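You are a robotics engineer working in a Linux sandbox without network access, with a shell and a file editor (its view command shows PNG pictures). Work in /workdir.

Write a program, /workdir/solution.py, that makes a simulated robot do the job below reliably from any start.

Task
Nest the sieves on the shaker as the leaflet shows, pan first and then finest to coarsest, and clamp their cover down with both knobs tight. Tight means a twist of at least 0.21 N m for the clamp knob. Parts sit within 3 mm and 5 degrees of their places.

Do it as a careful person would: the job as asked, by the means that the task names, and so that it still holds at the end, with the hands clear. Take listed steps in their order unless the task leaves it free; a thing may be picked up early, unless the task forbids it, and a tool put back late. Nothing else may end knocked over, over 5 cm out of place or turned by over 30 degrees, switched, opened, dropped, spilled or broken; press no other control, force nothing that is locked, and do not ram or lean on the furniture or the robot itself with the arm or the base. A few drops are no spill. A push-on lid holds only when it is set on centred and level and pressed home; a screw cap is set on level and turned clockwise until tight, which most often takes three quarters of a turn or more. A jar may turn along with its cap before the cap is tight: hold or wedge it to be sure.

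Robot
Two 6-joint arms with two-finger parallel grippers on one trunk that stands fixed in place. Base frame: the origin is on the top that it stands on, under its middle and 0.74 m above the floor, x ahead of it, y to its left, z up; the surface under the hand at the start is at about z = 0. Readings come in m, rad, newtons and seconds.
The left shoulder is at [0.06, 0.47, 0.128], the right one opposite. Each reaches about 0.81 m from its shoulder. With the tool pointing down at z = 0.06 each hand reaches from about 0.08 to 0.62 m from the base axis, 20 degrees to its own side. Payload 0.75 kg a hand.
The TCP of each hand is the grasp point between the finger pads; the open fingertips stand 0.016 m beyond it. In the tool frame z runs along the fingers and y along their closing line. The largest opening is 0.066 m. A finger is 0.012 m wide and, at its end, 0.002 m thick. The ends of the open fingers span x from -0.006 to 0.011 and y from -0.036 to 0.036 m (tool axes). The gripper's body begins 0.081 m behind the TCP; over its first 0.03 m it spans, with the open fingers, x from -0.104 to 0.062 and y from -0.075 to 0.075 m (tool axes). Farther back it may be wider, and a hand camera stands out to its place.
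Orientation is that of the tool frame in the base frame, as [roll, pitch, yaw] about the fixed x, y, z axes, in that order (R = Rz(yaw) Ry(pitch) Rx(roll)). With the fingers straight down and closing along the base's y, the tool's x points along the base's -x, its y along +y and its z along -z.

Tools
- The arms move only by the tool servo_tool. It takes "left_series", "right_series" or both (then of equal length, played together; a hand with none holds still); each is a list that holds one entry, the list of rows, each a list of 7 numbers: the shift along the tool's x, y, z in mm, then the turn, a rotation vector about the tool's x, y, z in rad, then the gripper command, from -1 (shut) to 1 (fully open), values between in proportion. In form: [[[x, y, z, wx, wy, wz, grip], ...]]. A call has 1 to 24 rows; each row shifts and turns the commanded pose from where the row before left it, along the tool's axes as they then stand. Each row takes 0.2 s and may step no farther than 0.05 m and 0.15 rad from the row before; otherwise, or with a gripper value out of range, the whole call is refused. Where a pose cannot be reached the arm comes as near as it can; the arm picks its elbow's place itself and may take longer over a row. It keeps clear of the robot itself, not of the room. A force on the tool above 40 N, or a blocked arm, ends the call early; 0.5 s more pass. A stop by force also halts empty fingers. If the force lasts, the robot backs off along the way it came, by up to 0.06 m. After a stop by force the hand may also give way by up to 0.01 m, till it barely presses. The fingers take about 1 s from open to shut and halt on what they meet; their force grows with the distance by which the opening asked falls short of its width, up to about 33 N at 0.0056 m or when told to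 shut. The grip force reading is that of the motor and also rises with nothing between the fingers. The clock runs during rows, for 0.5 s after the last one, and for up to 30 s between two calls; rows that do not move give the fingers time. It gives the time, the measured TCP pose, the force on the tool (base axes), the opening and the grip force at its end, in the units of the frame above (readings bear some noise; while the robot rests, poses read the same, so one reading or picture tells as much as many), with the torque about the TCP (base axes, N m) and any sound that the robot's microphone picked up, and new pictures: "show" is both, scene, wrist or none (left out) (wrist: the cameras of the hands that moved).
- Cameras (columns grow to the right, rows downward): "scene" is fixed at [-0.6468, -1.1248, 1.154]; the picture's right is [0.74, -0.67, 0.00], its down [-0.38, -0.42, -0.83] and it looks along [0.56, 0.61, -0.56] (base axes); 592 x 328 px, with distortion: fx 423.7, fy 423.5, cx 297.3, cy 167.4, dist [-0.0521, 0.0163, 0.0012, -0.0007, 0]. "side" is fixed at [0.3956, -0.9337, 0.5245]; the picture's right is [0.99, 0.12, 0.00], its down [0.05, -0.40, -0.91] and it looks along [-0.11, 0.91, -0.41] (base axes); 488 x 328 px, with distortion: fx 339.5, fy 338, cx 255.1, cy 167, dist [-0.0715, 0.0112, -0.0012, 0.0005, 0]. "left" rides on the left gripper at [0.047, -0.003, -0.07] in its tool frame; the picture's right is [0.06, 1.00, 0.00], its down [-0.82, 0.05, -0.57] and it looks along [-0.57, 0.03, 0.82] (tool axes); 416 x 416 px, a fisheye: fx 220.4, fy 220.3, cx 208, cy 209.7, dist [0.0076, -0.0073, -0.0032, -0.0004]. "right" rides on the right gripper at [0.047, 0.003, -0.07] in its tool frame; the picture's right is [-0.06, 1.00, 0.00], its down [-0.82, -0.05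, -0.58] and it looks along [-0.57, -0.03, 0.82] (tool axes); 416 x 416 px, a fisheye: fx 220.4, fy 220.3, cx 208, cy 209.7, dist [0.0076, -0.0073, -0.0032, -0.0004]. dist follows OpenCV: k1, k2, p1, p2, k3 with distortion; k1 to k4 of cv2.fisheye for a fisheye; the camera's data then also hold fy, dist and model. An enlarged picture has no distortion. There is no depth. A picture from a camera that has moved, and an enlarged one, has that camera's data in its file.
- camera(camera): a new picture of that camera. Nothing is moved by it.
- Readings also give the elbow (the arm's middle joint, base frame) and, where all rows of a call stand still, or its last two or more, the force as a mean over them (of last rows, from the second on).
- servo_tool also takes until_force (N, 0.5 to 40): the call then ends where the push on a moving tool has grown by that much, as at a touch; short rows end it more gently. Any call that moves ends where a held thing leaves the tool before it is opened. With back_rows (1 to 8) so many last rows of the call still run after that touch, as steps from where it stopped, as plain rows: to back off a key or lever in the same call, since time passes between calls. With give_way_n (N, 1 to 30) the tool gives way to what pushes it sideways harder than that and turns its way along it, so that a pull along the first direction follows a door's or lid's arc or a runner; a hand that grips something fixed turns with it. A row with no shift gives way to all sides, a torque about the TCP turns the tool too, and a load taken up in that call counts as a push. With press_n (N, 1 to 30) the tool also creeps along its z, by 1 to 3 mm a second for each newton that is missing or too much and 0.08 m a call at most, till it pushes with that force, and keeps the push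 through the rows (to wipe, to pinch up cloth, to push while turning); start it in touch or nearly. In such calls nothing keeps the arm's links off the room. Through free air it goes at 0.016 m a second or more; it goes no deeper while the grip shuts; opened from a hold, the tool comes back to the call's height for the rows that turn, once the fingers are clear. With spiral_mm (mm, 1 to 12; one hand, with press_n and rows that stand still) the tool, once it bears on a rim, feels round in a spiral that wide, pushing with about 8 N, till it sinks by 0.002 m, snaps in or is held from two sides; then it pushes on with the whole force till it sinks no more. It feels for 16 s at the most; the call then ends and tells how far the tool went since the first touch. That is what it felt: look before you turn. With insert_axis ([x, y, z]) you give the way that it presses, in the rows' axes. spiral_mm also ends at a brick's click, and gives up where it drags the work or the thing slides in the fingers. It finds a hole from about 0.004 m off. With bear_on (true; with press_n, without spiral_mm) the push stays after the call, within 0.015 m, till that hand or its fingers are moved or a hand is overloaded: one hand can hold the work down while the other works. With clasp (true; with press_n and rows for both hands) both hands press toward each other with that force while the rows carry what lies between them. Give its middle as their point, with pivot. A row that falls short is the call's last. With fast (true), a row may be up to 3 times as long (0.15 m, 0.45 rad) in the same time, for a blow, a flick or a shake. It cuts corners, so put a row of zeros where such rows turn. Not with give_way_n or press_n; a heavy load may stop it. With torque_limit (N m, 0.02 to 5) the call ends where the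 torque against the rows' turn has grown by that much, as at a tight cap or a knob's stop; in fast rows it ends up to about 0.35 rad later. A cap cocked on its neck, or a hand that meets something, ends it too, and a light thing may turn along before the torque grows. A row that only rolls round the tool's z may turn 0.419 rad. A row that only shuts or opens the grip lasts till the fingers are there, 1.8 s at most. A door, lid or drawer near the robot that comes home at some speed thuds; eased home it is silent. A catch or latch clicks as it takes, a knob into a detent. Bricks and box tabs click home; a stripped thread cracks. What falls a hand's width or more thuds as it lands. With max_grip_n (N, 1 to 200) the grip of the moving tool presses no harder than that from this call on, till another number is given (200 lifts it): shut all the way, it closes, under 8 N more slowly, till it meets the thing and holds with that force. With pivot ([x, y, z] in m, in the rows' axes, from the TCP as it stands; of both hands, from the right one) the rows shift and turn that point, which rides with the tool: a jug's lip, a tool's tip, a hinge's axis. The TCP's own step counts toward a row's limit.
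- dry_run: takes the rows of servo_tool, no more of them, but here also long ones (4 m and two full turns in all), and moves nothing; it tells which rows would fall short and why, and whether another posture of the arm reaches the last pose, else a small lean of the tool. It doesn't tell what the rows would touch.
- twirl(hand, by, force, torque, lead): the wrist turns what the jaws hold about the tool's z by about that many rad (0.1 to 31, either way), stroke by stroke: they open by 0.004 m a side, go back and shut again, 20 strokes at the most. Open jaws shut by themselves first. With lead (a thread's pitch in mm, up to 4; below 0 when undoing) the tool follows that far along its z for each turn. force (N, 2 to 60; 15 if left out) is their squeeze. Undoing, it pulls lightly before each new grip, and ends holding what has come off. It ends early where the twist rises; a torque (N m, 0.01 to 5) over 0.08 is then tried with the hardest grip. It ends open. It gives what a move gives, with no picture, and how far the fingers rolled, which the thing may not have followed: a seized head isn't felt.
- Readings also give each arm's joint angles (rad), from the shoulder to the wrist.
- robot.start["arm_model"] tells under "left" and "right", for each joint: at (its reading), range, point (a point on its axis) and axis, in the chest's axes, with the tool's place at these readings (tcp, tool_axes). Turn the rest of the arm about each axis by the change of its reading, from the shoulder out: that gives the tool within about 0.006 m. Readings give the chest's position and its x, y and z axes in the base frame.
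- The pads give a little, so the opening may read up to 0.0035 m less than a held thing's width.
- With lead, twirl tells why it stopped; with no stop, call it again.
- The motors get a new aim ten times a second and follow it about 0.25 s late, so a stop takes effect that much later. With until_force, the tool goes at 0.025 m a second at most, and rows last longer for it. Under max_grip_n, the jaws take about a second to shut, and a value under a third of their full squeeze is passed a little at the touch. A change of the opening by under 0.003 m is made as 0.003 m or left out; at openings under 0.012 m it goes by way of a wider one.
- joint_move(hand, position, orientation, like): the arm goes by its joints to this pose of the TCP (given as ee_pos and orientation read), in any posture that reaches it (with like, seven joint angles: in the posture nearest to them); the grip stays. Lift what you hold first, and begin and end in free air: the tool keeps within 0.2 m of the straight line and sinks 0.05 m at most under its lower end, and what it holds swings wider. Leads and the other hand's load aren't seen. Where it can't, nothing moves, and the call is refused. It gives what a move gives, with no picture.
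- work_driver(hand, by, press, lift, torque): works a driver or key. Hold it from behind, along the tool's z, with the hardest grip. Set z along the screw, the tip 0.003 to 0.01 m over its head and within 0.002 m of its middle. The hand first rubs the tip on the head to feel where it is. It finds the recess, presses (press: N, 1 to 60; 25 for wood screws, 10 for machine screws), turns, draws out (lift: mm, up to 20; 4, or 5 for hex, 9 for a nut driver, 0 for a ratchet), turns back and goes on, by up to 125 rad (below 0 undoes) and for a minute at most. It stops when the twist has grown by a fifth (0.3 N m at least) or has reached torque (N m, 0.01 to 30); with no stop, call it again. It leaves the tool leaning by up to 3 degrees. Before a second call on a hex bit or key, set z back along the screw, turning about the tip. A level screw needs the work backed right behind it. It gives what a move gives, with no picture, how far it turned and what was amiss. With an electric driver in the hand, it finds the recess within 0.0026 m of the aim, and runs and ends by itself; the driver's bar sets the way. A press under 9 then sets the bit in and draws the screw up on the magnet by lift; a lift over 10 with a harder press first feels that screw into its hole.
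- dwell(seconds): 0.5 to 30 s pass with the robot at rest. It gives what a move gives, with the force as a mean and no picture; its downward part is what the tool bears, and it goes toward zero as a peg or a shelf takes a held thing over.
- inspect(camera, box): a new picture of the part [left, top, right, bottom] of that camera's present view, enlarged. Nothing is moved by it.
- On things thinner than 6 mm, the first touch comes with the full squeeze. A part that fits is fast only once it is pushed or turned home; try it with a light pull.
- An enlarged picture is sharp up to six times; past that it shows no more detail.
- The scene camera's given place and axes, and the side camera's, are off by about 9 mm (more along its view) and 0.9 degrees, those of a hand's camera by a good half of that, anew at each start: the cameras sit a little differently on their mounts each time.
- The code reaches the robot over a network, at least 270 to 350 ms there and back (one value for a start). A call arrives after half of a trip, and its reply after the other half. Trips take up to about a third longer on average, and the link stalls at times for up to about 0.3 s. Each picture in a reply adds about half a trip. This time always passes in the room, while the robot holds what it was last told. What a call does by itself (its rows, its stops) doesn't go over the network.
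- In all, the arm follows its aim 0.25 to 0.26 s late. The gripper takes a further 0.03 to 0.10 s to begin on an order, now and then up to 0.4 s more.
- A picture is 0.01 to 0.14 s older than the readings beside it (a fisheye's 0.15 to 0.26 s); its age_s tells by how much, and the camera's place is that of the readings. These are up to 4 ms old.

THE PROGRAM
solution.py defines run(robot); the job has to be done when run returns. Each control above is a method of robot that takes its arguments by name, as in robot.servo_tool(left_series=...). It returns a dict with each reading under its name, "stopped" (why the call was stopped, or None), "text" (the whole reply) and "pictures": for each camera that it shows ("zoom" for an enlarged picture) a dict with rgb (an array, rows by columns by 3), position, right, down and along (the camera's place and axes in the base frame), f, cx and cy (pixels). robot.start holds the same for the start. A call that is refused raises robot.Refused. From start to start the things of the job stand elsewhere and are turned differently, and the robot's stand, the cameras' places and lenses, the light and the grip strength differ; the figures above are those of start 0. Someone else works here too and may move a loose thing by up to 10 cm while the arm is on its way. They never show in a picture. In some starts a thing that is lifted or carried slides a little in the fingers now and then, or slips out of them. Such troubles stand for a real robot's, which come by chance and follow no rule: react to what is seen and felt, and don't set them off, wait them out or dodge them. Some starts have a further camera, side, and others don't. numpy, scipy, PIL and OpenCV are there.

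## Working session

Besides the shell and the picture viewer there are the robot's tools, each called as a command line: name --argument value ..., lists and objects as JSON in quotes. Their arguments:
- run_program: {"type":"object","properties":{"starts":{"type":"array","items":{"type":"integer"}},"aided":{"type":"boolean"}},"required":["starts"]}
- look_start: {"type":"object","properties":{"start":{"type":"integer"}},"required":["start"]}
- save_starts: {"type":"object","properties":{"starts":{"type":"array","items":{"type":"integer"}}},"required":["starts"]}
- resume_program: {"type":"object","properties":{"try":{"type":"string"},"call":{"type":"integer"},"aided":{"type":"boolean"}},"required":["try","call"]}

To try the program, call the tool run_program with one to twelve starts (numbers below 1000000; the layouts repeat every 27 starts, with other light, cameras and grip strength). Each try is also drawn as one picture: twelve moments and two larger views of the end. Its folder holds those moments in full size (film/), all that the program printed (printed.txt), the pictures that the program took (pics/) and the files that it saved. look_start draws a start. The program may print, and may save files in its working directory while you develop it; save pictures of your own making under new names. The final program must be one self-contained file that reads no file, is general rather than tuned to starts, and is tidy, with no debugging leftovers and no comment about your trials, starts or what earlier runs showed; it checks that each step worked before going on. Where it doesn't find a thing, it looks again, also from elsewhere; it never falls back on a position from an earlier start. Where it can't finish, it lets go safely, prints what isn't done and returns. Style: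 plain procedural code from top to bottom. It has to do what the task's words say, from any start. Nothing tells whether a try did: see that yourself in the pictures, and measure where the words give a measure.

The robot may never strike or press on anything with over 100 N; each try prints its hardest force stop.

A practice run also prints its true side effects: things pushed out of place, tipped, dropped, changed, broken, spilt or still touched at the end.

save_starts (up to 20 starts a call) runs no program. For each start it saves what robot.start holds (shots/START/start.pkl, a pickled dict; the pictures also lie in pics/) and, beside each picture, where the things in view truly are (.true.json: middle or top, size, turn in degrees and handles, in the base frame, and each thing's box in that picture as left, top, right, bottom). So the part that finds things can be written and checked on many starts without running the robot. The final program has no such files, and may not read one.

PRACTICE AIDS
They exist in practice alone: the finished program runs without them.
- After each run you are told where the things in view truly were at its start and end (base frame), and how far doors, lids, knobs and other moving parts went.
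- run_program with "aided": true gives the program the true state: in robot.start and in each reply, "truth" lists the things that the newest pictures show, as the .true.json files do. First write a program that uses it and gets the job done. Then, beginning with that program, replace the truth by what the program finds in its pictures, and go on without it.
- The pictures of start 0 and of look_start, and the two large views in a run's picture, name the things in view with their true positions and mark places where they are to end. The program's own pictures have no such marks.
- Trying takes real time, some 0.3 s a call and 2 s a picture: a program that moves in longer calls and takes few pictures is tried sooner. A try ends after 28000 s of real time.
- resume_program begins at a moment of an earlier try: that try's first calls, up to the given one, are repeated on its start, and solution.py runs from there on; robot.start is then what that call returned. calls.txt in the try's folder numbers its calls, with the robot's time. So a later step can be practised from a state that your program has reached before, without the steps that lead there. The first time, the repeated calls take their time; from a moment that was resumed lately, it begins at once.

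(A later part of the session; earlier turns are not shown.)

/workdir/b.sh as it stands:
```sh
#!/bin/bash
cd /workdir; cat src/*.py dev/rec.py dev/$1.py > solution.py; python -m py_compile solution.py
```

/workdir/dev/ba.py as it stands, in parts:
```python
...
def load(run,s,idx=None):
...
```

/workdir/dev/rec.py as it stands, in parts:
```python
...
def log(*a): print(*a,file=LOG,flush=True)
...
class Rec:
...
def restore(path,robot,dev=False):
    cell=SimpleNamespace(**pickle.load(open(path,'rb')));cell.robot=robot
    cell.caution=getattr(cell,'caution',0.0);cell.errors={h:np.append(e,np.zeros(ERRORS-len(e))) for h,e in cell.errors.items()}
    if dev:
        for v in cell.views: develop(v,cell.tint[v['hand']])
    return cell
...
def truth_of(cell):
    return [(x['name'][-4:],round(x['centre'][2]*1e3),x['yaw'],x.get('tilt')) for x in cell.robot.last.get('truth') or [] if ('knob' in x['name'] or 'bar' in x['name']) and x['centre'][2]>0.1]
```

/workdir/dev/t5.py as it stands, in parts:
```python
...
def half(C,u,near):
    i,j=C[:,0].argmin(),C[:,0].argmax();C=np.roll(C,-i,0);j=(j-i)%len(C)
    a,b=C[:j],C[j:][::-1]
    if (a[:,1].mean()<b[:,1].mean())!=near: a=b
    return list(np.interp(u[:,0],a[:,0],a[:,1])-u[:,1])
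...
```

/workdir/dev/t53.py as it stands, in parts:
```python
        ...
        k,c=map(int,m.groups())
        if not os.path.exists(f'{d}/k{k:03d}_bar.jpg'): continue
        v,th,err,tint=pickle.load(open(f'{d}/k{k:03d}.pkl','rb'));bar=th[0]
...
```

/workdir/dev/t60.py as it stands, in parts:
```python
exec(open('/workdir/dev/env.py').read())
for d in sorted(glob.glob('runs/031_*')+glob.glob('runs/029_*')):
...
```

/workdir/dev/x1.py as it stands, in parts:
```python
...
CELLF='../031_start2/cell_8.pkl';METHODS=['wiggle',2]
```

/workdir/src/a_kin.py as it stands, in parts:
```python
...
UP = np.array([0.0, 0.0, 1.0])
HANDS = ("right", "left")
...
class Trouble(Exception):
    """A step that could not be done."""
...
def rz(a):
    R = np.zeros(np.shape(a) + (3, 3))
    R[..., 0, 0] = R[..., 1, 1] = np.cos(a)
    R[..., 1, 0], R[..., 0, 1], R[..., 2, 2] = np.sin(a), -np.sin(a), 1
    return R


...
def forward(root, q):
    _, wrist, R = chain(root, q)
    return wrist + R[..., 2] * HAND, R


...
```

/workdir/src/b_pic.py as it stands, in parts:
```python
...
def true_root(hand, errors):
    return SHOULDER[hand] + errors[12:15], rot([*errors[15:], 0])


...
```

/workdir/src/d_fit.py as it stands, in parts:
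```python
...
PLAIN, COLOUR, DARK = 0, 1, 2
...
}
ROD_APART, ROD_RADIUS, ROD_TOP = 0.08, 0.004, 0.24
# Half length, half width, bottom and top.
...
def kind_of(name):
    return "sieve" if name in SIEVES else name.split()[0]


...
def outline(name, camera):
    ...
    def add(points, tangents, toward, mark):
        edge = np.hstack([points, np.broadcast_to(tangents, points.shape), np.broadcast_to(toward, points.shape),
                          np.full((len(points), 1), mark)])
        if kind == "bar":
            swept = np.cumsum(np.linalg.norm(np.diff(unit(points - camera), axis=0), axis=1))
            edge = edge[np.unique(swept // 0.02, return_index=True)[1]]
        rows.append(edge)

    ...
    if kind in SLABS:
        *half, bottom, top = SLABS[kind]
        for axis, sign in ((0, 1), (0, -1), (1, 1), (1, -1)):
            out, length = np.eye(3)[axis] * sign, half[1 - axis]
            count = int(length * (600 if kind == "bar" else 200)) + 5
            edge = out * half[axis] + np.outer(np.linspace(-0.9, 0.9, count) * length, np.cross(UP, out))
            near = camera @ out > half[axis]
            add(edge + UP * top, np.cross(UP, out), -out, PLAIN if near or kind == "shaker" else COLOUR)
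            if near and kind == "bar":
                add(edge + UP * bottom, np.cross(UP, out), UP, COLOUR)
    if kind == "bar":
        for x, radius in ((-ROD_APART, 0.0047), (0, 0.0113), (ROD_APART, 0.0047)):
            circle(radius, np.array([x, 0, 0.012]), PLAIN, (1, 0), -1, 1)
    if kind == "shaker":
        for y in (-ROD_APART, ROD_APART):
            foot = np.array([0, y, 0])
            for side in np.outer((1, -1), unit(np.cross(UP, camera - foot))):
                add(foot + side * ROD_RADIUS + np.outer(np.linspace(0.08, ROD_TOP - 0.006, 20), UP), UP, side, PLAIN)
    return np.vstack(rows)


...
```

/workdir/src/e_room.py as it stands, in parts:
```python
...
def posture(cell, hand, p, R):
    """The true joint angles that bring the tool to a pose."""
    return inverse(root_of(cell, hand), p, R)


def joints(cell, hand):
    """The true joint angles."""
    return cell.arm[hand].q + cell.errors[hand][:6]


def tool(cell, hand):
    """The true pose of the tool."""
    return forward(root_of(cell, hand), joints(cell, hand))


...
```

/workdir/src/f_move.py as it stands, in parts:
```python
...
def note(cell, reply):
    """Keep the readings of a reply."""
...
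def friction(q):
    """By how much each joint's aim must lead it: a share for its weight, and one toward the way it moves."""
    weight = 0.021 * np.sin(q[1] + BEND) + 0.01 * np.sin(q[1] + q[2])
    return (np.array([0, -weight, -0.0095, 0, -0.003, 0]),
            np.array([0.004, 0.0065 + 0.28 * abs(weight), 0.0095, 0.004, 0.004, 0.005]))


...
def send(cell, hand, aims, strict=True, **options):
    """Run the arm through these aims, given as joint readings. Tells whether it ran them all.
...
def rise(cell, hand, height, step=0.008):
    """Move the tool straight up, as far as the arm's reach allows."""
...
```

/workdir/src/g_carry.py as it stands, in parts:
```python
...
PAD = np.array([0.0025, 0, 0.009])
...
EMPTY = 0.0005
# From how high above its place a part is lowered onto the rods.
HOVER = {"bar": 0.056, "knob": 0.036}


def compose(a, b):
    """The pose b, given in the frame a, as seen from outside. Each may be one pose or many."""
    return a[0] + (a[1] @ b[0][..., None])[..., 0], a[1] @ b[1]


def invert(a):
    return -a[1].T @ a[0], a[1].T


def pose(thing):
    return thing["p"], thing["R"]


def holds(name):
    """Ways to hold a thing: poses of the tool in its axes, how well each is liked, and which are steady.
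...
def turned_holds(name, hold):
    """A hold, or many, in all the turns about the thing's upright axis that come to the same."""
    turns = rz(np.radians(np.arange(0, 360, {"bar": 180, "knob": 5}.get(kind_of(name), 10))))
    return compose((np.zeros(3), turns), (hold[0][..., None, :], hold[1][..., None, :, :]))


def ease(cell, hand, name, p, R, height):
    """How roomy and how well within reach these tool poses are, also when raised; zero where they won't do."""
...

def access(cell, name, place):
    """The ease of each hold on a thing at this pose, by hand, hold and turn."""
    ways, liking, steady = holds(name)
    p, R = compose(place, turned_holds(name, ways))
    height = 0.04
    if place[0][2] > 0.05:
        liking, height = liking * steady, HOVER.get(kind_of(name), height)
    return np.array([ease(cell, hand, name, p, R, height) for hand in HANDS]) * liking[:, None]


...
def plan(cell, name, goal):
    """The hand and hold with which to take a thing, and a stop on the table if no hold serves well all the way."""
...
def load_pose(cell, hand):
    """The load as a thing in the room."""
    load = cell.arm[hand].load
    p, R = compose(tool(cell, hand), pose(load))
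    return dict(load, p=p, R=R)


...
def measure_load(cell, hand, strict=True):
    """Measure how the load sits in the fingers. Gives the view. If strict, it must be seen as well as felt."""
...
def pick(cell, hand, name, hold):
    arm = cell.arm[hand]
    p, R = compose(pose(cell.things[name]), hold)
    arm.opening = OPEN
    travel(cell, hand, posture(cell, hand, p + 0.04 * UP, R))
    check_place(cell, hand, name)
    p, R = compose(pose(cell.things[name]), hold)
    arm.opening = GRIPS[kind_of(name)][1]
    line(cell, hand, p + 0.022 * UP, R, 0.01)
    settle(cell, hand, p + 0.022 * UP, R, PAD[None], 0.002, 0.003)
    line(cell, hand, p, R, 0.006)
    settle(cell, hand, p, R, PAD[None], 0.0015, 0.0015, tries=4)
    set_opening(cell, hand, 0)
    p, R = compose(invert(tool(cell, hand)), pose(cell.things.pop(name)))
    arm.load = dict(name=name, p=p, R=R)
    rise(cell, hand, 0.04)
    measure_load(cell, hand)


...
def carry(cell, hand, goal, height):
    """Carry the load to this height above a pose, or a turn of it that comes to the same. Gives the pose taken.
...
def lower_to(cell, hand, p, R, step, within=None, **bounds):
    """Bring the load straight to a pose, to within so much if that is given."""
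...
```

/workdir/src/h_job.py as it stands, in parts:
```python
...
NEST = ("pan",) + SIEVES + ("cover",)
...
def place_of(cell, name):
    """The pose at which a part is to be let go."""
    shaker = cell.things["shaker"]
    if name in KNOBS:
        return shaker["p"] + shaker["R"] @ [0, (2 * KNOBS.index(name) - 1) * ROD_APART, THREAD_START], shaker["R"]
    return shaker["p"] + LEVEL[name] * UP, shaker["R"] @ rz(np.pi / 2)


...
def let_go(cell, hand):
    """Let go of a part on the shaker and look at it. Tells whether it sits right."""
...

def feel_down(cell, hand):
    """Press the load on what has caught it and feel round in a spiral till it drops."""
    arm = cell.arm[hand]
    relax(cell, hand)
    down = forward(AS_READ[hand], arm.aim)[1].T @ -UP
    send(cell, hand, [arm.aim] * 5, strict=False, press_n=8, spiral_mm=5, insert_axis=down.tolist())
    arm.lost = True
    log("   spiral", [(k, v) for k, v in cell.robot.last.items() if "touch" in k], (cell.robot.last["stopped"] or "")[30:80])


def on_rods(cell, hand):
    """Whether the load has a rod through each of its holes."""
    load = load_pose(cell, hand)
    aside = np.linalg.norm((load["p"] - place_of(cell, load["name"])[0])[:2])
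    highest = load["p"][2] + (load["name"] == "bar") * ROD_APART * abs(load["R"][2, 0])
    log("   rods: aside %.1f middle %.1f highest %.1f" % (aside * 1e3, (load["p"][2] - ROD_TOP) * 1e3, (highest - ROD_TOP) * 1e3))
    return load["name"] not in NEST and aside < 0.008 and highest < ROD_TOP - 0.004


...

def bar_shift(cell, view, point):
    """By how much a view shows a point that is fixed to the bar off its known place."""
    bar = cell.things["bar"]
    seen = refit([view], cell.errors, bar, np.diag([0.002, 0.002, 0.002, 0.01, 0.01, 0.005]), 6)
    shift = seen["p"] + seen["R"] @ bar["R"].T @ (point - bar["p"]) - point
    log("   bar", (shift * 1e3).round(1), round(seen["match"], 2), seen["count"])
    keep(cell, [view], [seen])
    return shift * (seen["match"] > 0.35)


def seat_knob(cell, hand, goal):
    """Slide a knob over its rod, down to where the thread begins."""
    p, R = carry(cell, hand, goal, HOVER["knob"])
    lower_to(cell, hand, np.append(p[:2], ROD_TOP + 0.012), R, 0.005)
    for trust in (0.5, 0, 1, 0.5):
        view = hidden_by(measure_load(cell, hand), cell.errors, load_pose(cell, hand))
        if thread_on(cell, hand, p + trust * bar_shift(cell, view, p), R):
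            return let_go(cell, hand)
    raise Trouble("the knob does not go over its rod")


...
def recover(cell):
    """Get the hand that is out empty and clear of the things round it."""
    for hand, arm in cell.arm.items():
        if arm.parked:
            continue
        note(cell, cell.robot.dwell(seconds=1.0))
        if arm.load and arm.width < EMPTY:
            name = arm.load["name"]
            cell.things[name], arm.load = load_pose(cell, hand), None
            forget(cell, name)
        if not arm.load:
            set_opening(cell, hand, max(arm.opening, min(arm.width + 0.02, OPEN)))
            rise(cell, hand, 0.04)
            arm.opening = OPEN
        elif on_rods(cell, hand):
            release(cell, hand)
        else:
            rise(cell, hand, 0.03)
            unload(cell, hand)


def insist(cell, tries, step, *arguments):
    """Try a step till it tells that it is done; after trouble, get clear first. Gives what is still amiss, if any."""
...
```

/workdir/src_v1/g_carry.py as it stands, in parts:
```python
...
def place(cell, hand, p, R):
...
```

```bash
cd /workdir; cat > dev/t61.py <<'E'
exec(open('/workdir/dev/env.py').read())
for d in sys.argv[1:]:
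  print(d)
  for f in sorted(glob.glob(d+'/k*_bar.jpg')):
    v,things,err,tint=pickle.load(open(f.replace('_bar.jpg','.pkl'),'rb'));t=things[0]
    p,R=forward(true_root(v['hand'],err[v['hand']]),v['q']+err[v['hand']][:6]);pad=t['R'].T@(p+R@PAD-t['p']);z=t['R'].T@R[:,2]
    if np.linalg.norm(pad[1:]-[0,.01])<0.015: print('  ',f[-12:-8],'pad',(pad*1e3).round(1),'tilt in hand %.1f'%np.degrees(np.arcsin(z[0])),'tool tilt %.1f'%np.degrees(np.arccos(-R[2,2])),'match %.2f'%t['match'])
E
python dev/t61.py runs/032_start2 | head -34; python dev/t61.py runs/031_start{2,12,26,15,13}
```

```text
runs/032_start2
   k002 pad [-29.8   0.3  10.9] tilt in hand 40.1 tool tilt 40.1 match 0.83
   k003 pad [-29.5   0.   10.7] tilt in hand 40.2 tool tilt 39.4 match 0.81
   k004 pad [-29.6   0.   10.8] tilt in hand 41.3 tool tilt 41.5 match 0.79
   k005 pad [-29.7   0.   10.9] tilt in hand 42.4 tool tilt 40.5 match 0.79
   k006 pad [-29.7   0.   10.8] tilt in hand 42.5 tool tilt 42.7 match 0.79
   k007 pad [-29.7   0.   10.7] tilt in hand 43.7 tool tilt 44.0 match 0.80
   k008 pad [-29.6   0.1  10.7] tilt in hand 39.0 tool tilt 43.1 match 0.82
   k009 pad [-29.5   0.1  10.8] tilt in hand 38.5 tool tilt 38.2 match 0.80
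   k010 pad [-29.6   0.1  10.7] tilt in hand 39.4 tool tilt 39.7 match 0.82
   k011 pad [-29.5   0.   10.6] tilt in hand 39.4 tool tilt 38.9 match 0.79
   k012 pad [-29.6   0.   10.7] tilt in hand 39.4 tool tilt 38.8 match 0.81
   k013 pad [-29.6   0.   10.7] tilt in hand 40.7 tool tilt 40.9 match 0.79
   k014 pad [-29.5   0.   10.7] tilt in hand 40.5 tool tilt 39.8 match 0.79
   k015 pad [-29.5   0.1  10.8] tilt in hand 44.6 tool tilt 39.5 match 0.80
   k016 pad [-29.7  -0.   10.8] tilt in hand 44.6 tool tilt 44.6 match 0.78
   k017 pad [-30.3   0.1  11.1] tilt in hand 49.1 tool tilt 44.3 match 0.76
   k018 pad [-30.3   0.1  11. ] tilt in hand 49.7 tool tilt 50.1 match 0.77
   k019 pad [-30.5  -0.   11.2] tilt in hand 51.7 tool tilt 49.4 match 0.76
   k020 pad [-30.5   0.1  11.2] tilt in hand 51.8 tool tilt 51.9 match 0.74
   k021 pad [-30.6  -0.1  11.3] tilt in hand 52.6 tool tilt 51.5 match 0.74
   k022 pad [-30.7   0.   11.2] tilt in hand 52.6 tool tilt 52.4 match 0.73
   k023 pad [-30.5   0.   11.1] tilt in hand 53.3 tool tilt 53.7 match 0.72
   k024 pad [-30.4  -0.   11.2] tilt in hand 53.2 tool tilt 52.3 match 0.70
   k025 pad [-30.6   0.   11.2] tilt in hand 53.3 tool tilt 53.1 match 0.70
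   k026 pad [-30.3  -0.2  11. ] tilt in hand 57.5 tool tilt 54.5 match 0.75
   k027 pad [-31.5  -0.5  11.1] tilt in hand 59.7 tool tilt 54.4 match 0.76
   k028 pad [-31.9  -0.3   9.6] tilt in hand 62.5 tool tilt 58.9 match 0.71
   k029 pad [-31.9  -1.2   8.9] tilt in hand 61.7 tool tilt 62.5 match 0.71
   k030 pad [-32.   -3.7   9. ] tilt in hand 62.1 tool tilt 61.6 match 0.74
   k031 pad [-32.2  -5.4  10.7] tilt in hand 63.1 tool tilt 63.6 match 0.70
   k032 pad [-31.9  -4.9   3.4] tilt in hand 58.7 tool tilt 65.2 match 0.78
   k033 pad [-32.1  -5.2  10.3] tilt in hand 61.3 tool tilt 58.8 match 0.68
   k034 pad [-32.3  -6.   10.5] tilt in hand 62.8 tool tilt 63.0 match 0.75
runs/031_start2Traceback (most recent call last):
  File "/workdir/dev/t61.py", line 6, in <module>
    p,R=forward(true_root(v['hand'],err[v['hand']]),v['q']+err[v['hand']][:6]);pad=t['R'].T@(p+R@PAD-t['p']);z=t['R'].T@R[:,2]
                ~~~~~~~~~^^^^^^^^^^^^^^^^^^^^^^^^^^
  File "/workdir/src/b_pic.py", line 38, in true_root
    return SHOULDER[hand] + errors[12:15], rot([*errors[15:], 0])
           ~~~~~~~~~~~~~~~^~~~~~~~~~~~~~~
ValueError: operands could not be broadcast together with shapes (3,) (0,) 
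```

```bash
cd /workdir; python - <<'E'
def sub(f,a,b,n=1):
    s=open(f).read();assert s.count(a)>=1,(f,a);open(f,'w').write(s.replace(a,b) if n==0 else s.replace(a,b,n))
d='src/d_fit.py';h='src/h_job.py'
sub(d,'''            if near and kind == "bar":
                add(edge + UP * bottom, np.cross(UP, out), UP, COLOUR)
''','''            if near and kind == "bar":
                add(edge + UP * bottom, np.cross(UP, out), UP, COLOUR)
                for side in np.outer((1, -1), np.cross(UP, out)):
                    if camera @ side < length:
                        corner = out * half[axis] + side * length
                        add(corner + np.outer(np.linspace(0.002, top - 0.002, 8), UP), UP, -side, COLOUR)
''')
sub(h,'''def on_rods(cell, hand):''','''def rub(cell, hand):
    """Rub the load round in a small spiral on what it bears on, so that a hole can find its rod."""
    arm, share = cell.arm[hand], np.linspace(0, 1, 25)[1:-1]
    a, swell = 6 * np.pi * share, np.minimum(0.3 + share, 6 - 6 * share).clip(0, 1)
    (p, R), middle = tool(cell, hand), load_pose(cell, hand)["p"]
    turns, shifts = rz(0.015 * swell * np.sin(1.7 * a)), rz(a)[..., 0] * 0.004 * swell[:, None]
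    changes = posture(cell, hand, middle + shifts + turns @ (p - middle), turns @ R) - joints(cell, hand)
    sides = np.sign(np.diff(changes, axis=0, prepend=0))
    leads = 0.6 * friction(arm.q)[1] * (sides - arm.side) * [1, 0, 0, 1, 1, 1]
    send(cell, hand, [*(arm.aim + changes + leads), arm.aim])


def on_rods(cell, hand):''')
E
cat > dev/x_bar.py <<'E'
def state(cell, hand, tag, p):
    measure_load(cell, hand, strict=False)
    l=load_pose(cell,hand);t=[x for x in cell.robot.last['truth'] if l['name'][:4] in x['name'] and x['centre'][2]>0.2]
    log('@',tag,'xy',((l['p']-p)[:2]*1e3).round(1),'z %.1f'%((l['p'][2]-ROD_TOP)*1e3),'ends %.1f'%(80*l['R'][2,0]),'tool tilt %.0f'%np.degrees(np.arccos(-tool(cell,hand)[1][2,2])),'F',cell.arm[hand].force,[(x['centre'],x['yaw'],x.get('tilt')) for x in t])
    return on_rods(cell,hand)
def run(robot):
    robot=Rec(robot);cell=restore(CELLF,robot);note(cell,robot.start);cell.n0=0
    goal=place_of(cell,NAME);hand,hold,stop=plan(cell,NAME,goal);pick(cell,hand,NAME,hold)
    p,R0=carry(cell,hand,goal,HOVER[kind_of(NAME)])
    for dx,dy,dw in OFFS:
      for depth in DEPTHS:
        try:
            measure_load(cell,hand,strict=False)
            R=rz(dw)@R0;top=np.array([p[0]+dx/1e3,p[1]+dy/1e3,ROD_TOP])
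            lower_to(cell, hand, top + 0.004 * UP, R, 0.003, 0.0009, lean=0.018)
            lower_to(cell, hand, top - depth/1e3 * UP, R, 0.003)
            l=load_pose(cell,hand);log('@ TRIAL',depth,dx,dy,dw,'before rub',((l['p']-[*p[:2],ROD_TOP])*1e3).round(1))
            rub(cell,hand)
            l=load_pose(cell,hand)
            lower_to(cell, hand, np.append(l["p"][:2], ROD_TOP - 0.012), R, 0.003)
            log('@   ->',state(cell,hand,'  rub z %.1f'%((l['p'][2]-ROD_TOP)*1e3),p))
            l=load_pose(cell,hand)
            lower_to(cell, hand, np.append(l["p"][:2], ROD_TOP + 0.014), R, 0.003)
        except Trouble as e:
            log('@ TROUBLE',e);rise(cell,hand,0.02)
OFFS=[(0,0,0),(2,0,0),(-2,0,0),(0,2,0),(0,-2,0),(1.2,0,0.015),(-1.2,0,0.015),(2,2,-0.01),(-2,-2,-0.01)]
E
(cat dev/x_bar.py; echo "CELLF='../031_start2/cell_8.pkl';NAME='bar';DEPTHS=[3,6]") > dev/x1.py; ./b.sh x1
```

```text
(no output)
```

resume_program --try "031_start2" --call 304 --aided true

```text
start 2: the program ran to its end; ended at 913 s after 173 calls; force stops 0; side effects: none; picture: runs/033_start2/film.png
truly, at the start (base frame, m): catch pan middle [0.424, -0.344, 0.015], turned 169.0 degrees; nesting sieve middle [0.215, 0.396, 0.015], turned -128.0 degrees; nesting sieve middle [0.243, -0.128, 0.015], turned -161.0 degrees; nesting sieve middle [0.422, 0.236, 0.015], turned 123.0 degrees; nesting sieve middle [0.133, -0.297, 0.015], turned 86.0 degrees; nesting sieve middle [0.162, 0.179, 0.015], turned 43.0 degrees; nest cover middle [0.412, 0.459, 0.015], turned -115.0 degrees; clamp bar middle [0.587, -0.004, 0.006], turned -101.0 degrees; clamp knob middle [0.166, -0.007, 0.011], turned -115.0 degrees; clamp knob middle [0.556, -0.169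, 0.011], turned -59.0 degrees; leaflet middle [0.654, 0.342, 0.133], turned -84.0 degrees
truly, at the end (base frame, m): catch pan middle [0.436, 0.041, 0.082], turned -135.0 degrees; nesting sieve middle [0.436, 0.041, 0.104], turned 130.0 degrees; nesting sieve middle [0.436, 0.04, 0.126], turned 129.0 degrees; nesting sieve middle [0.436, 0.04, 0.148], turned 169.0 degrees; nesting sieve middle [0.436, 0.039, 0.17], turned 85.0 degrees; nesting sieve middle [0.435, 0.039, 0.192], turned 111.0 degrees; nest cover middle [0.434, 0.039, 0.217], turned -84.0 degrees; clamp bar middle [0.432, 0.041, 0.235], turned -93.0 degrees; clamp knob middle [0.166, -0.007, 0.011], turned -115.0 degrees; clamp knob middle [0.556, -0.169, 0.011], turned -59.0 degrees; leaflet middle [0.654, 0.342, 0.133], turned -84.0 degrees
```

```bash
cd /workdir; grep "^@" runs/033_start2/log.txt | cut -c1-170 | paste - - - | sed 's/@//g'; cat runs/033_start2/printed.txt | tail -5
```

```text
 TRIAL 3 0 0 0 before rub [0.6 1.2 1.1]	   rub z 1.4 xy [-1.   2.4] z 1.2 ends 0.4 tool tilt 42 F [10.   9.8 10. ] [([0.434, 0.043, 0.248], -91.0, 2)]	   -> False
 TRIAL 6 0 0 0 before rub [2.  0.9 0.5]	   rub z -1.6 xy [0.5 0.2] z -17.6 ends -2.4 tool tilt 40 F [-5.6 -6.4 -0.8] [([0.436, 0.041, 0.23], -90.0, 2)]	   -> True
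 TRIAL 3 2 0 0 before rub [3.2 0.5 1.6]	   rub z -2.3 xy [0.5 0.7] z -9.3 ends 0.2 tool tilt 42 F [9.6 8.7 5.3] [([0.436, 0.041, 0.237], -90.0, 1)]	   -> True
 TRIAL 6 2 0 0 before rub [1.9 0.  6.2]	   rub z -5.7 xy [ 2.3 -0.1] z -8.4 ends 10.4 tool tilt 46 F [ 9.9 10.6  5.3] [([0.438, 0.04, 0.238], -91.0, 7)]	   -> False
 TRIAL 3 -2 0 0 before rub [-0.7  1.2 -4.1]	   rub z 0.3 xy [-2. -0.] z -11.6 ends -12.6 tool tilt 35 F [14.  13.2  8.1] [([0.433, 0.041, 0.235], -91.0, 10)]	   -> False
 TRIAL 6 -2 0 0 before rub [ 0.2  0.  -7. ]	   rub z -3.1 xy [-0.5 -6. ] z -10.4 ends -22.5 tool tilt 48 F [2.3 0.6 7.4] [([0.434, 0.041, 0.233], -90.0, 9)]	   -> False
 TRIAL 3 0 2 0 before rub [ 7.3 -2.6  7.3]	   rub z 6.5 xy [7.8 3.3] z 3.5 ends 0.3 tool tilt 59 F [ -7.4 -10.2  15.5] [([0.442, 0.042, 0.233], -86.0, 11)]	   -> False
 TRIAL 6 0 2 0 before rub [-1.3  2.1 -0. ]	   rub z 0.2 xy [-0.5  2.6] z 0.2 ends 1.8 tool tilt 64 F [-4.  -9.5  9.7] [([0.434, 0.041, 0.233], -91.0, 10)]	   -> False
 TRIAL 3 0 -2 0 before rub [-4.6  1.6  6.5]	   rub z 6.2 xy [-2.7  2.4] z 3.1 ends -0.3 tool tilt 60 F [ 1.6 -0.4 15. ] [([0.433, 0.041, 0.234], -92.0, 10)]	   -> False
 TRIAL 6 0 -2 0 before rub [-2.8 -0.  -0.2]	   rub z -1.9 xy [-0.1  0.2] z -9.3 ends -0.6 tool tilt 64 F [-6.4 -4.2  4.3] [([0.435, 0.04, 0.228], -90.0, 7)]	   -> True
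 TRIAL 3 1.2 0 0.015 before rub [-1.   2.3 -1.8]	 TROUBLE the right arm fell short: stopped in row 19 (right hand): the held thing left the tool; the commanded pose is now the measured one	 TROUBLE the bar is not in the fingers as it should be
 TROUBLE the bar is not in the fingers as it should be	 TROUBLE the bar is not in the fingers as it should be	 TROUBLE the bar is not in the fingers as it should be
 TROUBLE the bar is not in the fingers as it should be	 TROUBLE the bar is not in the fingers as it should be	 TROUBLE the bar is not in the fingers as it should be
```

```bash
cd /workdir; python - <<'E'
def sub(f,a,b,n=1):
    s=open(f).read();assert s.count(a)>=1,(f,a);open(f,'w').write(s.replace(a,b) if n==0 else s.replace(a,b,n))
d='src/d_fit.py';h='src/h_job.py';g='src/g_carry.py'
sub(d,'0.08, 0.004, 0.24','0.08, 0.004, 0.2415')
s=open(h).read();a=s.index('def feel_down');b=s.index('def bar_shift')
s=s[:a]+'''def rub(cell, hand, size):
    """Swing the wrist round in a spiral of this angle, so that a hole that bears on its rod can find it."""
    arm, share = cell.arm[hand], np.linspace(0, 1, 25)[1:-1]
    a, swell = 6 * np.pi * share + cell.random.uniform(0, 7), size * np.minimum(0.3 + share, 6 - 6 * share).clip(0, 1)
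    aside, changes = np.cos(a) / np.sin(arm.q[4]), np.zeros((len(share), 6))
    changes[:, 3:] = np.stack([aside, np.sin(a), 1.3 * np.sin(1.7 * a) - aside * np.cos(arm.q[4])], 1) * swell[:, None]
    leads = 0.7 * friction(arm.q)[1] * np.sign(np.diff(changes, axis=0, prepend=0))
    send(cell, hand, [*(arm.aim + changes + leads), arm.aim])


def depths(cell, hand):
    """How far the load's highest and lowest hole have gone down over the rods."""
    load = load_pose(cell, hand)
    if load["name"] in NEST or np.linalg.norm((load["p"] - place_of(cell, load["name"])[0])[:2]) > 0.009:
        return 0, 0
    slant = (load["name"] == "bar") * ROD_APART * abs(load["R"][2, 0])
    log("   rods: off", ((load["p"] - place_of(cell, load["name"])[0])[:2] * 1e3).round(1), "depth %.1f slant %.1f" % ((ROD_TOP - load["p"][2]) * 1e3, slant * 1e3), truth_of(cell))
    return ROD_TOP - load["p"][2] - slant, ROD_TOP - load["p"][2] + slant


def thread_on(cell, hand, aim, R):
    """Bring the load over the tips of the rods, aimed at this point. If no hole finds its rod, lift it again.

    It goes no deeper till all holes are on, since the bar would wedge on one rod alone."""
    top = np.append(aim[:2], ROD_TOP)
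    lower_to(cell, hand, top + 0.003 * UP, R, 0.003, 0.0009, lean=0.018)
    log("   above", ((load_pose(cell, hand)["p"] - top) * 1e3).round(1))
    lower_to(cell, hand, top - 0.0075 * UP, R, 0.003)
    for size in (0, 0.014, 0.02, 0.02, 0.027, 0.027, 0.034):
        if size:
            rub(cell, hand, size)
        measure_load(cell, hand)
        least, most = depths(cell, hand)
        if least > 0.003:
            return True
    if most > 0.004:
        raise Trouble("the bar has found only one rod")
    lower_to(cell, hand, np.append(load_pose(cell, hand)["p"][:2], ROD_TOP + 0.011), R, 0.003)
    return False


def slide_down(cell, hand, p, R):
    """Slide the load down the rods to the height of this point, and let go of it."""
    for _ in range(3):
        lower_to(cell, hand, np.append(load_pose(cell, hand)["p"][:2], p[2] - 0.001), R, 0.003)
        log("   down", ((load_pose(cell, hand)["p"] - p) * 1e3).round(1))
        if load_pose(cell, hand)["p"][2] < p[2] + 0.004:
            break
        rub(cell, hand, 0.014)
        measure_load(cell, hand)
    return let_go(cell, hand)


def seat_bar(cell, hand, goal):
    """Thread the bar over both rods and down onto the cover."""
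    p, R = carry(cell, hand, goal, hover("bar", goal[0]))
    for _ in range(3):
        measure_load(cell, hand)
        if thread_on(cell, hand, p, R):
            return slide_down(cell, hand, p, R)
    raise Trouble("the bar does not go over the rods")


'''+s[b:]
open(h,'w').write(s)
sub(h,'''    p, R = carry(cell, hand, goal, HOVER["knob"])''','''    p, R = carry(cell, hand, goal, hover("knob", goal[0]))''')
sub(h,'''        if thread_on(cell, hand, p + trust * bar_shift(cell, view, p), R):
            return let_go(cell, hand)''','''        if thread_on(cell, hand, p + trust * bar_shift(cell, view, p), R):
            return slide_down(cell, hand, p, R)''')
sub(h,'elif on_rods(cell, hand):','elif depths(cell, hand)[1] > 0.004:')
sub(g,'''# From how high above its place a part is lowered onto the rods.
HOVER = {"bar": 0.056, "knob": 0.036}
''','')
sub(g,'''def access(cell, name, place):
    """The ease of each hold on a thing at this pose, by hand, hold and turn."""
    ways, liking, steady = holds(name)
    p, R = compose(place, turned_holds(name, ways))
    height = 0.04
    if place[0][2] > 0.05:
        liking, height = liking * steady, HOVER.get(kind_of(name), height)
    return np.array([ease(cell, hand, name, p, R, height) for hand in HANDS]) * liking[:, None]
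''','''def hover(name, p):
    """How far a thing at this place is lifted to be clear of what is round it."""
    return 0.056 if name == "bar" and p[2] > 0.05 else 0.04


def access(cell, name, place):
    """The ease of each hold on a thing at this pose, by hand, hold and turn.

    A bar that is wedged aslant on a rod comes free only if it is lifted by its low end."""
    ways, liking, steady = holds(name)
    p, R = compose(place, turned_holds(name, ways))
    allowed = steady[:, None] | (place[0][2] < 0.05)
    if name == "bar" and place[0][2] > 0.05 and abs(place[1][2, 0]) > 0.09:
        allowed = (p + R @ PAD - place[0]) @ place[1][:, 0] * np.sign(place[1][2, 0]) < -0.04
    return np.array([ease(cell, hand, name, p, R, hover(name, place[0])) for hand in HANDS]) * liking[:, None] * allowed
''')
sub(g,'''    p, R = compose(invert(tool(cell, hand)), pose(cell.things.pop(name)))
    arm.load = dict(name=name, p=p, R=R)
    rise(cell, hand, 0.04)
''','''    thing = cell.things.pop(name)
    p, R = compose(invert(tool(cell, hand)), pose(thing))
    arm.load = dict(name=name, p=p, R=R)
    rise(cell, hand, hover(name, thing["p"]))
''')
E
cat > dev/x_bar.py <<'E'
def run(robot):
    global thread_on,sits
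    robot=Rec(robot);cell=restore(CELLF,robot);note(cell,robot.start);cell.n0=0
    t0,s0=thread_on,sits
    for dx,dy,dw in OFFS:
        log('@ TRIAL',dx,dy,dw);first=[1];fresh=[1]
        def thread_on(cell,hand,aim,R):
            k=first.pop() if first else 0;fresh.clear()
            return t0(cell,hand,aim+k*np.array([dx,dy,0])/1e3,rz(k*dw)@R)
        def sits(cell,name): return False if fresh and name==NAME else s0(cell,name)
        log('@ ->',insist(cell,5,put,NAME,seat_bar if NAME=='bar' else seat_knob),truth_of(cell))
OFFS=[(0,0,0),(2,0,0),(-2,0,0),(0,2,0),(0,-2,0),(1.2,0,0.015),(-1.2,0,0.015),(2,2,-0.01),(-2,-2,-0.01)]
E
(cat dev/x_bar.py; echo "CELLF='../031_start2/cell_8.pkl';NAME='bar'") > dev/x1.py; ./b.sh x1
```

```text
(no output)
```

resume_program --try "031_start2" --call 304 --aided true

```text
start 2: the program ran to its end; ended at 1569 s after 496 calls; force stops 0; side effects: none; picture: runs/034_start2/film.png
truly, at the start (base frame, m): catch pan middle [0.424, -0.344, 0.015], turned 169.0 degrees; nesting sieve middle [0.215, 0.396, 0.015], turned -128.0 degrees; nesting sieve middle [0.243, -0.128, 0.015], turned -161.0 degrees; nesting sieve middle [0.422, 0.236, 0.015], turned 123.0 degrees; nesting sieve middle [0.133, -0.297, 0.015], turned 86.0 degrees; nesting sieve middle [0.162, 0.179, 0.015], turned 43.0 degrees; nest cover middle [0.412, 0.459, 0.015], turned -115.0 degrees; clamp bar middle [0.587, -0.004, 0.006], turned -101.0 degrees; clamp knob middle [0.166, -0.007, 0.011], turned -115.0 degrees; clamp knob middle [0.556, -0.169, 0.011], turned -59.0 degrees; leaflet middle [0.654, 0.342, 0.133], turned -84.0 degrees
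truly, at the end (base frame, m): catch pan middle [0.436, 0.041, 0.082], turned -135.0 degrees; nesting sieve middle [0.435, 0.041, 0.104], turned 130.0 degrees; nesting sieve middle [0.435, 0.04, 0.126], turned 129.0 degrees; nesting sieve middle [0.436, 0.04, 0.148], turned 169.0 degrees; nesting sieve middle [0.436, 0.039, 0.17], turned 85.0 degrees; nesting sieve middle [0.435, 0.039, 0.192], turned 111.0 degrees; nest cover middle [0.434, 0.039, 0.217], turned -84.0 degrees; clamp bar middle [0.435, 0.039, 0.217], turned -90.0 degrees; clamp knob middle [0.166, -0.007, 0.011], turned -115.0 degrees; clamp knob middle [0.556, -0.169, 0.011], turned -59.0 degrees; leaflet middle [0.654, 0.342, 0.133], turned -84.0 degrees
```

```bash
cd /workdir; grep "^@\|rods\|TROUBLE\|^bar\|down\|placed" runs/034_start2/log.txt | cut -c1-120 ; cat runs/034_start2/printed.txt | tail -5
```

```text
@ TRIAL 0 0 0
bar right merit 0.0092 tilt 40.0 stop None call 0
   rods: off [1.9 0.9] depth 0.3 slant 0.7 [(' bar', 248, -91.0, 2)]
   rods: off [ 0.2 -1.2] depth 4.5 slant 1.0 [(' bar', 244, -90.0, 2)]
   down [0.3 0.9 0.5]
   placed bar [ 0.6  0.7 -0.4] lean 0.5 0.78 124
@ -> None [(' bar', 217, -90.0, 0)]
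@ TRIAL 2 0 0
bar left merit 0.0216 tilt 30.0 stop None call 37
   rods: off [ 1.6 -0.3] depth -0.2 slant 0.4 [(' bar', 248, -90.0, 2)]
   rods: off [-0.1  0.4] depth 2.1 slant 0.1 [(' bar', 246, -90.0, 2)]
   rods: off [-0.8  2. ] depth 1.1 slant 1.7 [(' bar', 246, -91.0, 2)]
   rods: off [0.1 1.1] depth 2.3 slant 2.3 [(' bar', 246, -91.0, 3)]
   rods: off [-0.2  0.5] depth 3.5 slant 4.0 [(' bar', 244, -90.0, 3)]
   rods: off [ 0.6 -0.2] depth 3.7 slant 4.0 [(' bar', 245, -90.0, 4)]
   rods: off [-0.6  1.3] depth 4.2 slant 6.8 [(' bar', 243, -91.0, 5)]
TROUBLE the bar has found only one rod call 73
   rods: off [-0.4  1.3] depth 4.0 slant 6.8 [(' bar', 244, -91.0, 5)]
@ -> None [(' bar', 217, -90.0, 0)]
@ TRIAL -2 0 0
bar left merit 0.0236 tilt 30.0 stop None call 90
   rods: off [-1.4  0.3] depth 7.8 slant 0.1 [(' bar', 240, -90.0, 1)]
   down [-1.2  0.9  1.6]
   placed bar [-1.5  0.2 -0.1] lean 1.4 0.72 130
@ -> None [(' bar', 217, -90.0, 0)]
@ TRIAL 0 2 0
bar left merit 0.0247 tilt 30.0 stop None call 119
   rods: off [-0.4  1. ] depth 8.5 slant 0.4 [(' bar', 239, -91.0, 2)]
   down [-0.   1.7  1.1]
   placed bar [-1.1  1.7  0.3] lean 1.3 0.73 132
@ -> None [(' bar', 217, -90.0, 0)]
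@ TRIAL 0 -2 0
bar left merit 0.0247 tilt 30.0 stop None call 153
   rods: off [-0.9 -3.3] depth -0.0 slant 0.4 [(' bar', 248, -91.0, 2)]
   rods: off [-2.8 -3.7] depth -0.3 slant 0.8 [(' bar', 248, -91.0, 2)]
   rods: off [-3.8 -3.2] depth -0.1 slant 0.4 [(' bar', 248, -91.0, 2)]
   rods: off [-0.9 -2.2] depth -0.5 slant 0.9 [(' bar', 248, -90.0, 2)]
   rods: off [-2.  -3.2] depth -0.2 slant 0.5 [(' bar', 248, -90.0, 2)]
   rods: off [-1.7 -2.1] depth -0.3 slant 0.4 [(' bar', 248, -90.0, 2)]
   rods: off [-3.8 -2.9] depth -0.2 slant 0.5 [(' bar', 248, -90.0, 2)]
   rods: off [-0.1  0.6] depth 9.1 slant 0.6 [(' bar', 239, -90.0, 2)]
   down [-0.5 -0.1  1.2]
   placed bar [-1.2 -0.1 -0. ] lean 1.8 0.71 130
@ -> None [(' bar', 217, -90.0, 0)]
@ TRIAL 1.2 0 0.015
bar left merit 0.0225 tilt 30.0 stop None call 209
   rods: off [ 1.  -1.5] depth -0.3 slant 0.7 [(' bar', 248, -90.0, 2)]
   rods: off [1.1 1.4] depth 0.2 slant 1.3 [(' bar', 248, -89.0, 2)]
   rods: off [0.5 2.2] depth 0.6 slant 1.5 [(' bar', 247, -89.0, 2)]
   rods: off [1.6 1.3] depth -0.2 slant 2.3 [(' bar', 248, -89.0, 2)]
   rods: off [1.2 1.1] depth 1.3 slant 2.5 [(' bar', 247, -89.0, 3)]
   rods: off [0.8 1.5] depth 0.4 slant 2.8 [(' bar', 247, -89.0, 3)]
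   rods: off [1.7 1.4] depth -0.2 slant 3.3 [(' bar', 248, -89.0, 3)]
   rods: off [-0.3  0.2] depth 5.8 slant 0.2 [(' bar', 242, -90.0, 2)]
   down [0.3 0.1 0.9]
   placed bar [-0.3 -0.1  0.4] lean 2.1 0.71 134
@ -> None [(' bar', 217, -90.0, 0)]
@ TRIAL -1.2 0 0.015
bar left merit 0.0093 tilt 40.0 stop None call 269
   rods: off [-1.9 -0.2] depth 5.3 slant 5.1 [(' bar', 242, -90.0, 4)]
   rods: off [-1.2  1.7] depth 9.8 slant 7.6 [(' bar', 238, -90.0, 5)]
   rods: off [-1.1  1.7] depth 9.9 slant 8.6 [(' bar', 238, -90.0, 6)]
   rods: off [-1.1  1.6] depth 10.7 slant 9.4 [(' bar', 237, -90.0, 7)]
   rods: off [-2.6  1.3] depth 11.1 slant 13.0 [(' bar', 237, -89.0, 9)]
   rods: off [-1.8  0.4] depth 12.0 slant 12.8 [(' bar', 235, -89.0, 9)]
   rods: off [-2.3  0.8] depth 12.1 slant 13.3 [(' bar', 235, -89.0, 10)]
TROUBLE the bar has found only one rod call 307
   rods: off [-2.5  0.8] depth 12.1 slant 13.2 [(' bar', 235, -89.0, 10)]
bar right merit 0.0119 tilt 35.0 stop [ 0.5215 -0.3387  0.    ] call 317
bar right merit 0.0092 tilt 40.0 stop None call 335
   rods: off [1.4 0.6] depth 1.6 slant 1.8 [(' bar', 247, -90.0, 2)]
   rods: off [-0.5 -1.4] depth 4.7 slant 2.1 [(' bar', 243, -90.0, 2)]
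   rods: off [-1.3 -1.3] depth 4.6 slant 2.7 [(' bar', 244, -90.0, 2)]
   rods: off [-1.  -0.7] depth 3.6 slant 3.1 [(' bar', 244, -90.0, 2)]
   rods: off [ 0.4 -1.1] depth 0.4 slant 3.4 [(' bar', 248, -91.0, 3)]
   rods: off [-0.6 -0.7] depth 3.4 slant 2.7 [(' bar', 245, -90.0, 2)]
   rods: off [ 0.7 -0.4] depth 1.9 slant 5.5 [(' bar', 246, -90.0, 4)]
TROUBLE the bar has found only one rod call 376
   rods: off [ 0.7 -0.5] depth 2.5 slant 5.4 [(' bar', 246, -90.0, 4)]
@ -> None [(' bar', 217, -90.0, 0)]
@ TRIAL 2 2 -0.01
TROUBLE the bar is out of reach call 392
bar left merit 0.0178 tilt 30.0 stop None call 402
   rods: off [3.2 2.7] depth -0.2 slant 0.0 [(' bar', 248, -90.0, 1)]
   rods: off [2.8 4.4] depth -0.4 slant 0.0 [(' bar', 248, -90.0, 2)]
   rods: off [2.  3.9] depth -0.2 slant 0.4 [(' bar', 248, -90.0, 2)]
   rods: off [2.4 3.8] depth -0.3 slant 0.8 [(' bar', 248, -90.0, 2)]
   rods: off [3.4 5.1] depth -0.3 slant 0.3 [(' bar', 248, -89.0, 2)]
   rods: off [1.6 2.5] depth -0.2 slant 0.1 [(' bar', 248, -90.0, 2)]
   rods: off [1.9 3. ] depth -0.7 slant 0.4 [(' bar', 248, -90.0, 2)]
   rods: off [ 0.4 -0.7] depth 10.4 slant 0.4 [(' bar', 237, -90.0, 1)]
   down [ 0.7 -0.7  0.6]
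   placed bar [ 0.5 -0.2 -0.1] lean 0.4 0.66 131
@ -> None [(' bar', 217, -90.0, 0)]
@ TRIAL -2 -2 -0.01
bar left merit 0.0238 tilt 30.0 stop None call 465
   rods: off [ 0.5 -0.7] depth 11.4 slant 2.0 [(' bar', 237, -90.0, 2)]
   down [-0.4 -0.8 -0.1]
   placed bar [-1.  -0.8 -0.4] lean 0.7 0.67 106
@ -> None [(' bar', 217, -90.0, 0)]
```

```bash
cd /workdir; python - <<'E'
def sub(f,a,b,n=1):
    s=open(f).read();assert s.count(a)>=1,(f,a);open(f,'w').write(s.replace(a,b) if n==0 else s.replace(a,b,n))
h='src/h_job.py'
s=open(h).read();a=s.index('def rub');b=s.index('def depths')
s=s[:a]+'''def rub(cell, hand, radius):
    """Rub the load round in a level spiral, twisting it a little, so that a hole that bears on its rod can find it."""
    arm, share = cell.arm[hand], np.linspace(0, 1, 25)[1:-1]
    a, swell = 6 * np.pi * share + cell.random.uniform(0, 7), radius * np.minimum(0.3 + share, 6 - 6 * share).clip(0, 1)
    (p, R), middle = tool(cell, hand), load_pose(cell, hand)["p"]
    turns, shifts = rz(5 * swell * np.sin(1.7 * a)), rz(a)[..., 0] * swell[:, None]
    changes = posture(cell, hand, middle + shifts + turns @ (p - middle), turns @ R) - joints(cell, hand)
    leads = friction(arm.q)[1] * (np.sign(np.diff(changes, axis=0, prepend=0)) - arm.side) * [0.6, 0, 0, 0.6, 0.6, 0.6]
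    send(cell, hand, [*(arm.aim + changes + leads), arm.aim])


'''+s[b:]
a=s.index('def thread_on');b=s.index('def bar_shift')
s=s[:a]+'''def thread_on(cell, hand, aim, R):
    """Thread the load over the rods and down to this point. If no hole finds its rod, lift it again.

    It stays near the tips till all holes are on, since the bar would wedge on one rod alone."""
    top = np.append(aim[:2], ROD_TOP)
    lower_to(cell, hand, top + 0.003 * UP, R, 0.003, 0.0009, lean=0.018)
    log("   above", ((load_pose(cell, hand)["p"] - top) * 1e3).round(1))
    lower_to(cell, hand, top - 0.0075 * UP, R, 0.003)
    for radius in (0.003, 0.004, 0.004, 0.005, 0.006, None):
        measure_load(cell, hand)
        least, most = depths(cell, hand)
        if least > 0.003:
            lower_to(cell, hand, np.append(load_pose(cell, hand)["p"][:2], aim[2] - 0.001), R, 0.003)
            log("   down", ((load_pose(cell, hand)["p"] - aim) * 1e3).round(1))
            return True
        if radius:
            rub(cell, hand, radius)
    if most < 0.004:
        lower_to(cell, hand, np.append(load_pose(cell, hand)["p"][:2], ROD_TOP + 0.011), R, 0.003)
    return most >= 0.004


def seat_bar(cell, hand, goal):
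    """Thread the bar over both rods and down onto the cover."""
    p, R = carry(cell, hand, goal, hover("bar", goal[0]))
    for _ in range(3):
        measure_load(cell, hand)
        if thread_on(cell, hand, p, R):
            return let_go(cell, hand)
    raise Trouble("the bar does not go over the rods")


'''+s[b:]
s=s.replace('return slide_down(cell, hand, p, R)','return let_go(cell, hand)')
open(h,'w').write(s)
E
./b.sh x1
```

```text
(no output)
```

resume_program --try "031_start2" --call 304 --aided true

```text
start 2: the program ran to its end; ended at 1678 s after 555 calls; force stops 1, the hardest at 40 N; side effects: none; picture: runs/035_start2/film.png
truly, at the start (base frame, m): catch pan middle [0.424, -0.344, 0.015], turned 169.0 degrees; nesting sieve middle [0.215, 0.396, 0.015], turned -128.0 degrees; nesting sieve middle [0.243, -0.128, 0.015], turned -161.0 degrees; nesting sieve middle [0.422, 0.236, 0.015], turned 123.0 degrees; nesting sieve middle [0.133, -0.297, 0.015], turned 86.0 degrees; nesting sieve middle [0.162, 0.179, 0.015], turned 43.0 degrees; nest cover middle [0.412, 0.459, 0.015], turned -115.0 degrees; clamp bar middle [0.587, -0.004, 0.006], turned -101.0 degrees; clamp knob middle [0.166, -0.007, 0.011], turned -115.0 degrees; clamp knob middle [0.556, -0.169, 0.011], turned -59.0 degrees; leaflet middle [0.654, 0.342, 0.133], turned -84.0 degrees
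truly, at the end (base frame, m): catch pan middle [0.436, 0.041, 0.082], turned -135.0 degrees; nesting sieve middle [0.435, 0.041, 0.104], turned 130.0 degrees; nesting sieve middle [0.435, 0.04, 0.126], turned 129.0 degrees; nesting sieve middle [0.436, 0.04, 0.148], turned 169.0 degrees; nesting sieve middle [0.436, 0.039, 0.17], turned 85.0 degrees; nesting sieve middle [0.436, 0.039, 0.192], turned 111.0 degrees; nest cover middle [0.436, 0.039, 0.217], turned -84.0 degrees; clamp bar middle [0.435, 0.039, 0.217], turned 90.0 degrees; clamp knob middle [0.166, -0.007, 0.011], turned -115.0 degrees; clamp knob middle [0.556, -0.169, 0.011], turned -59.0 degrees; leaflet middle [0.654, 0.342, 0.133], turned -84.0 degrees
```

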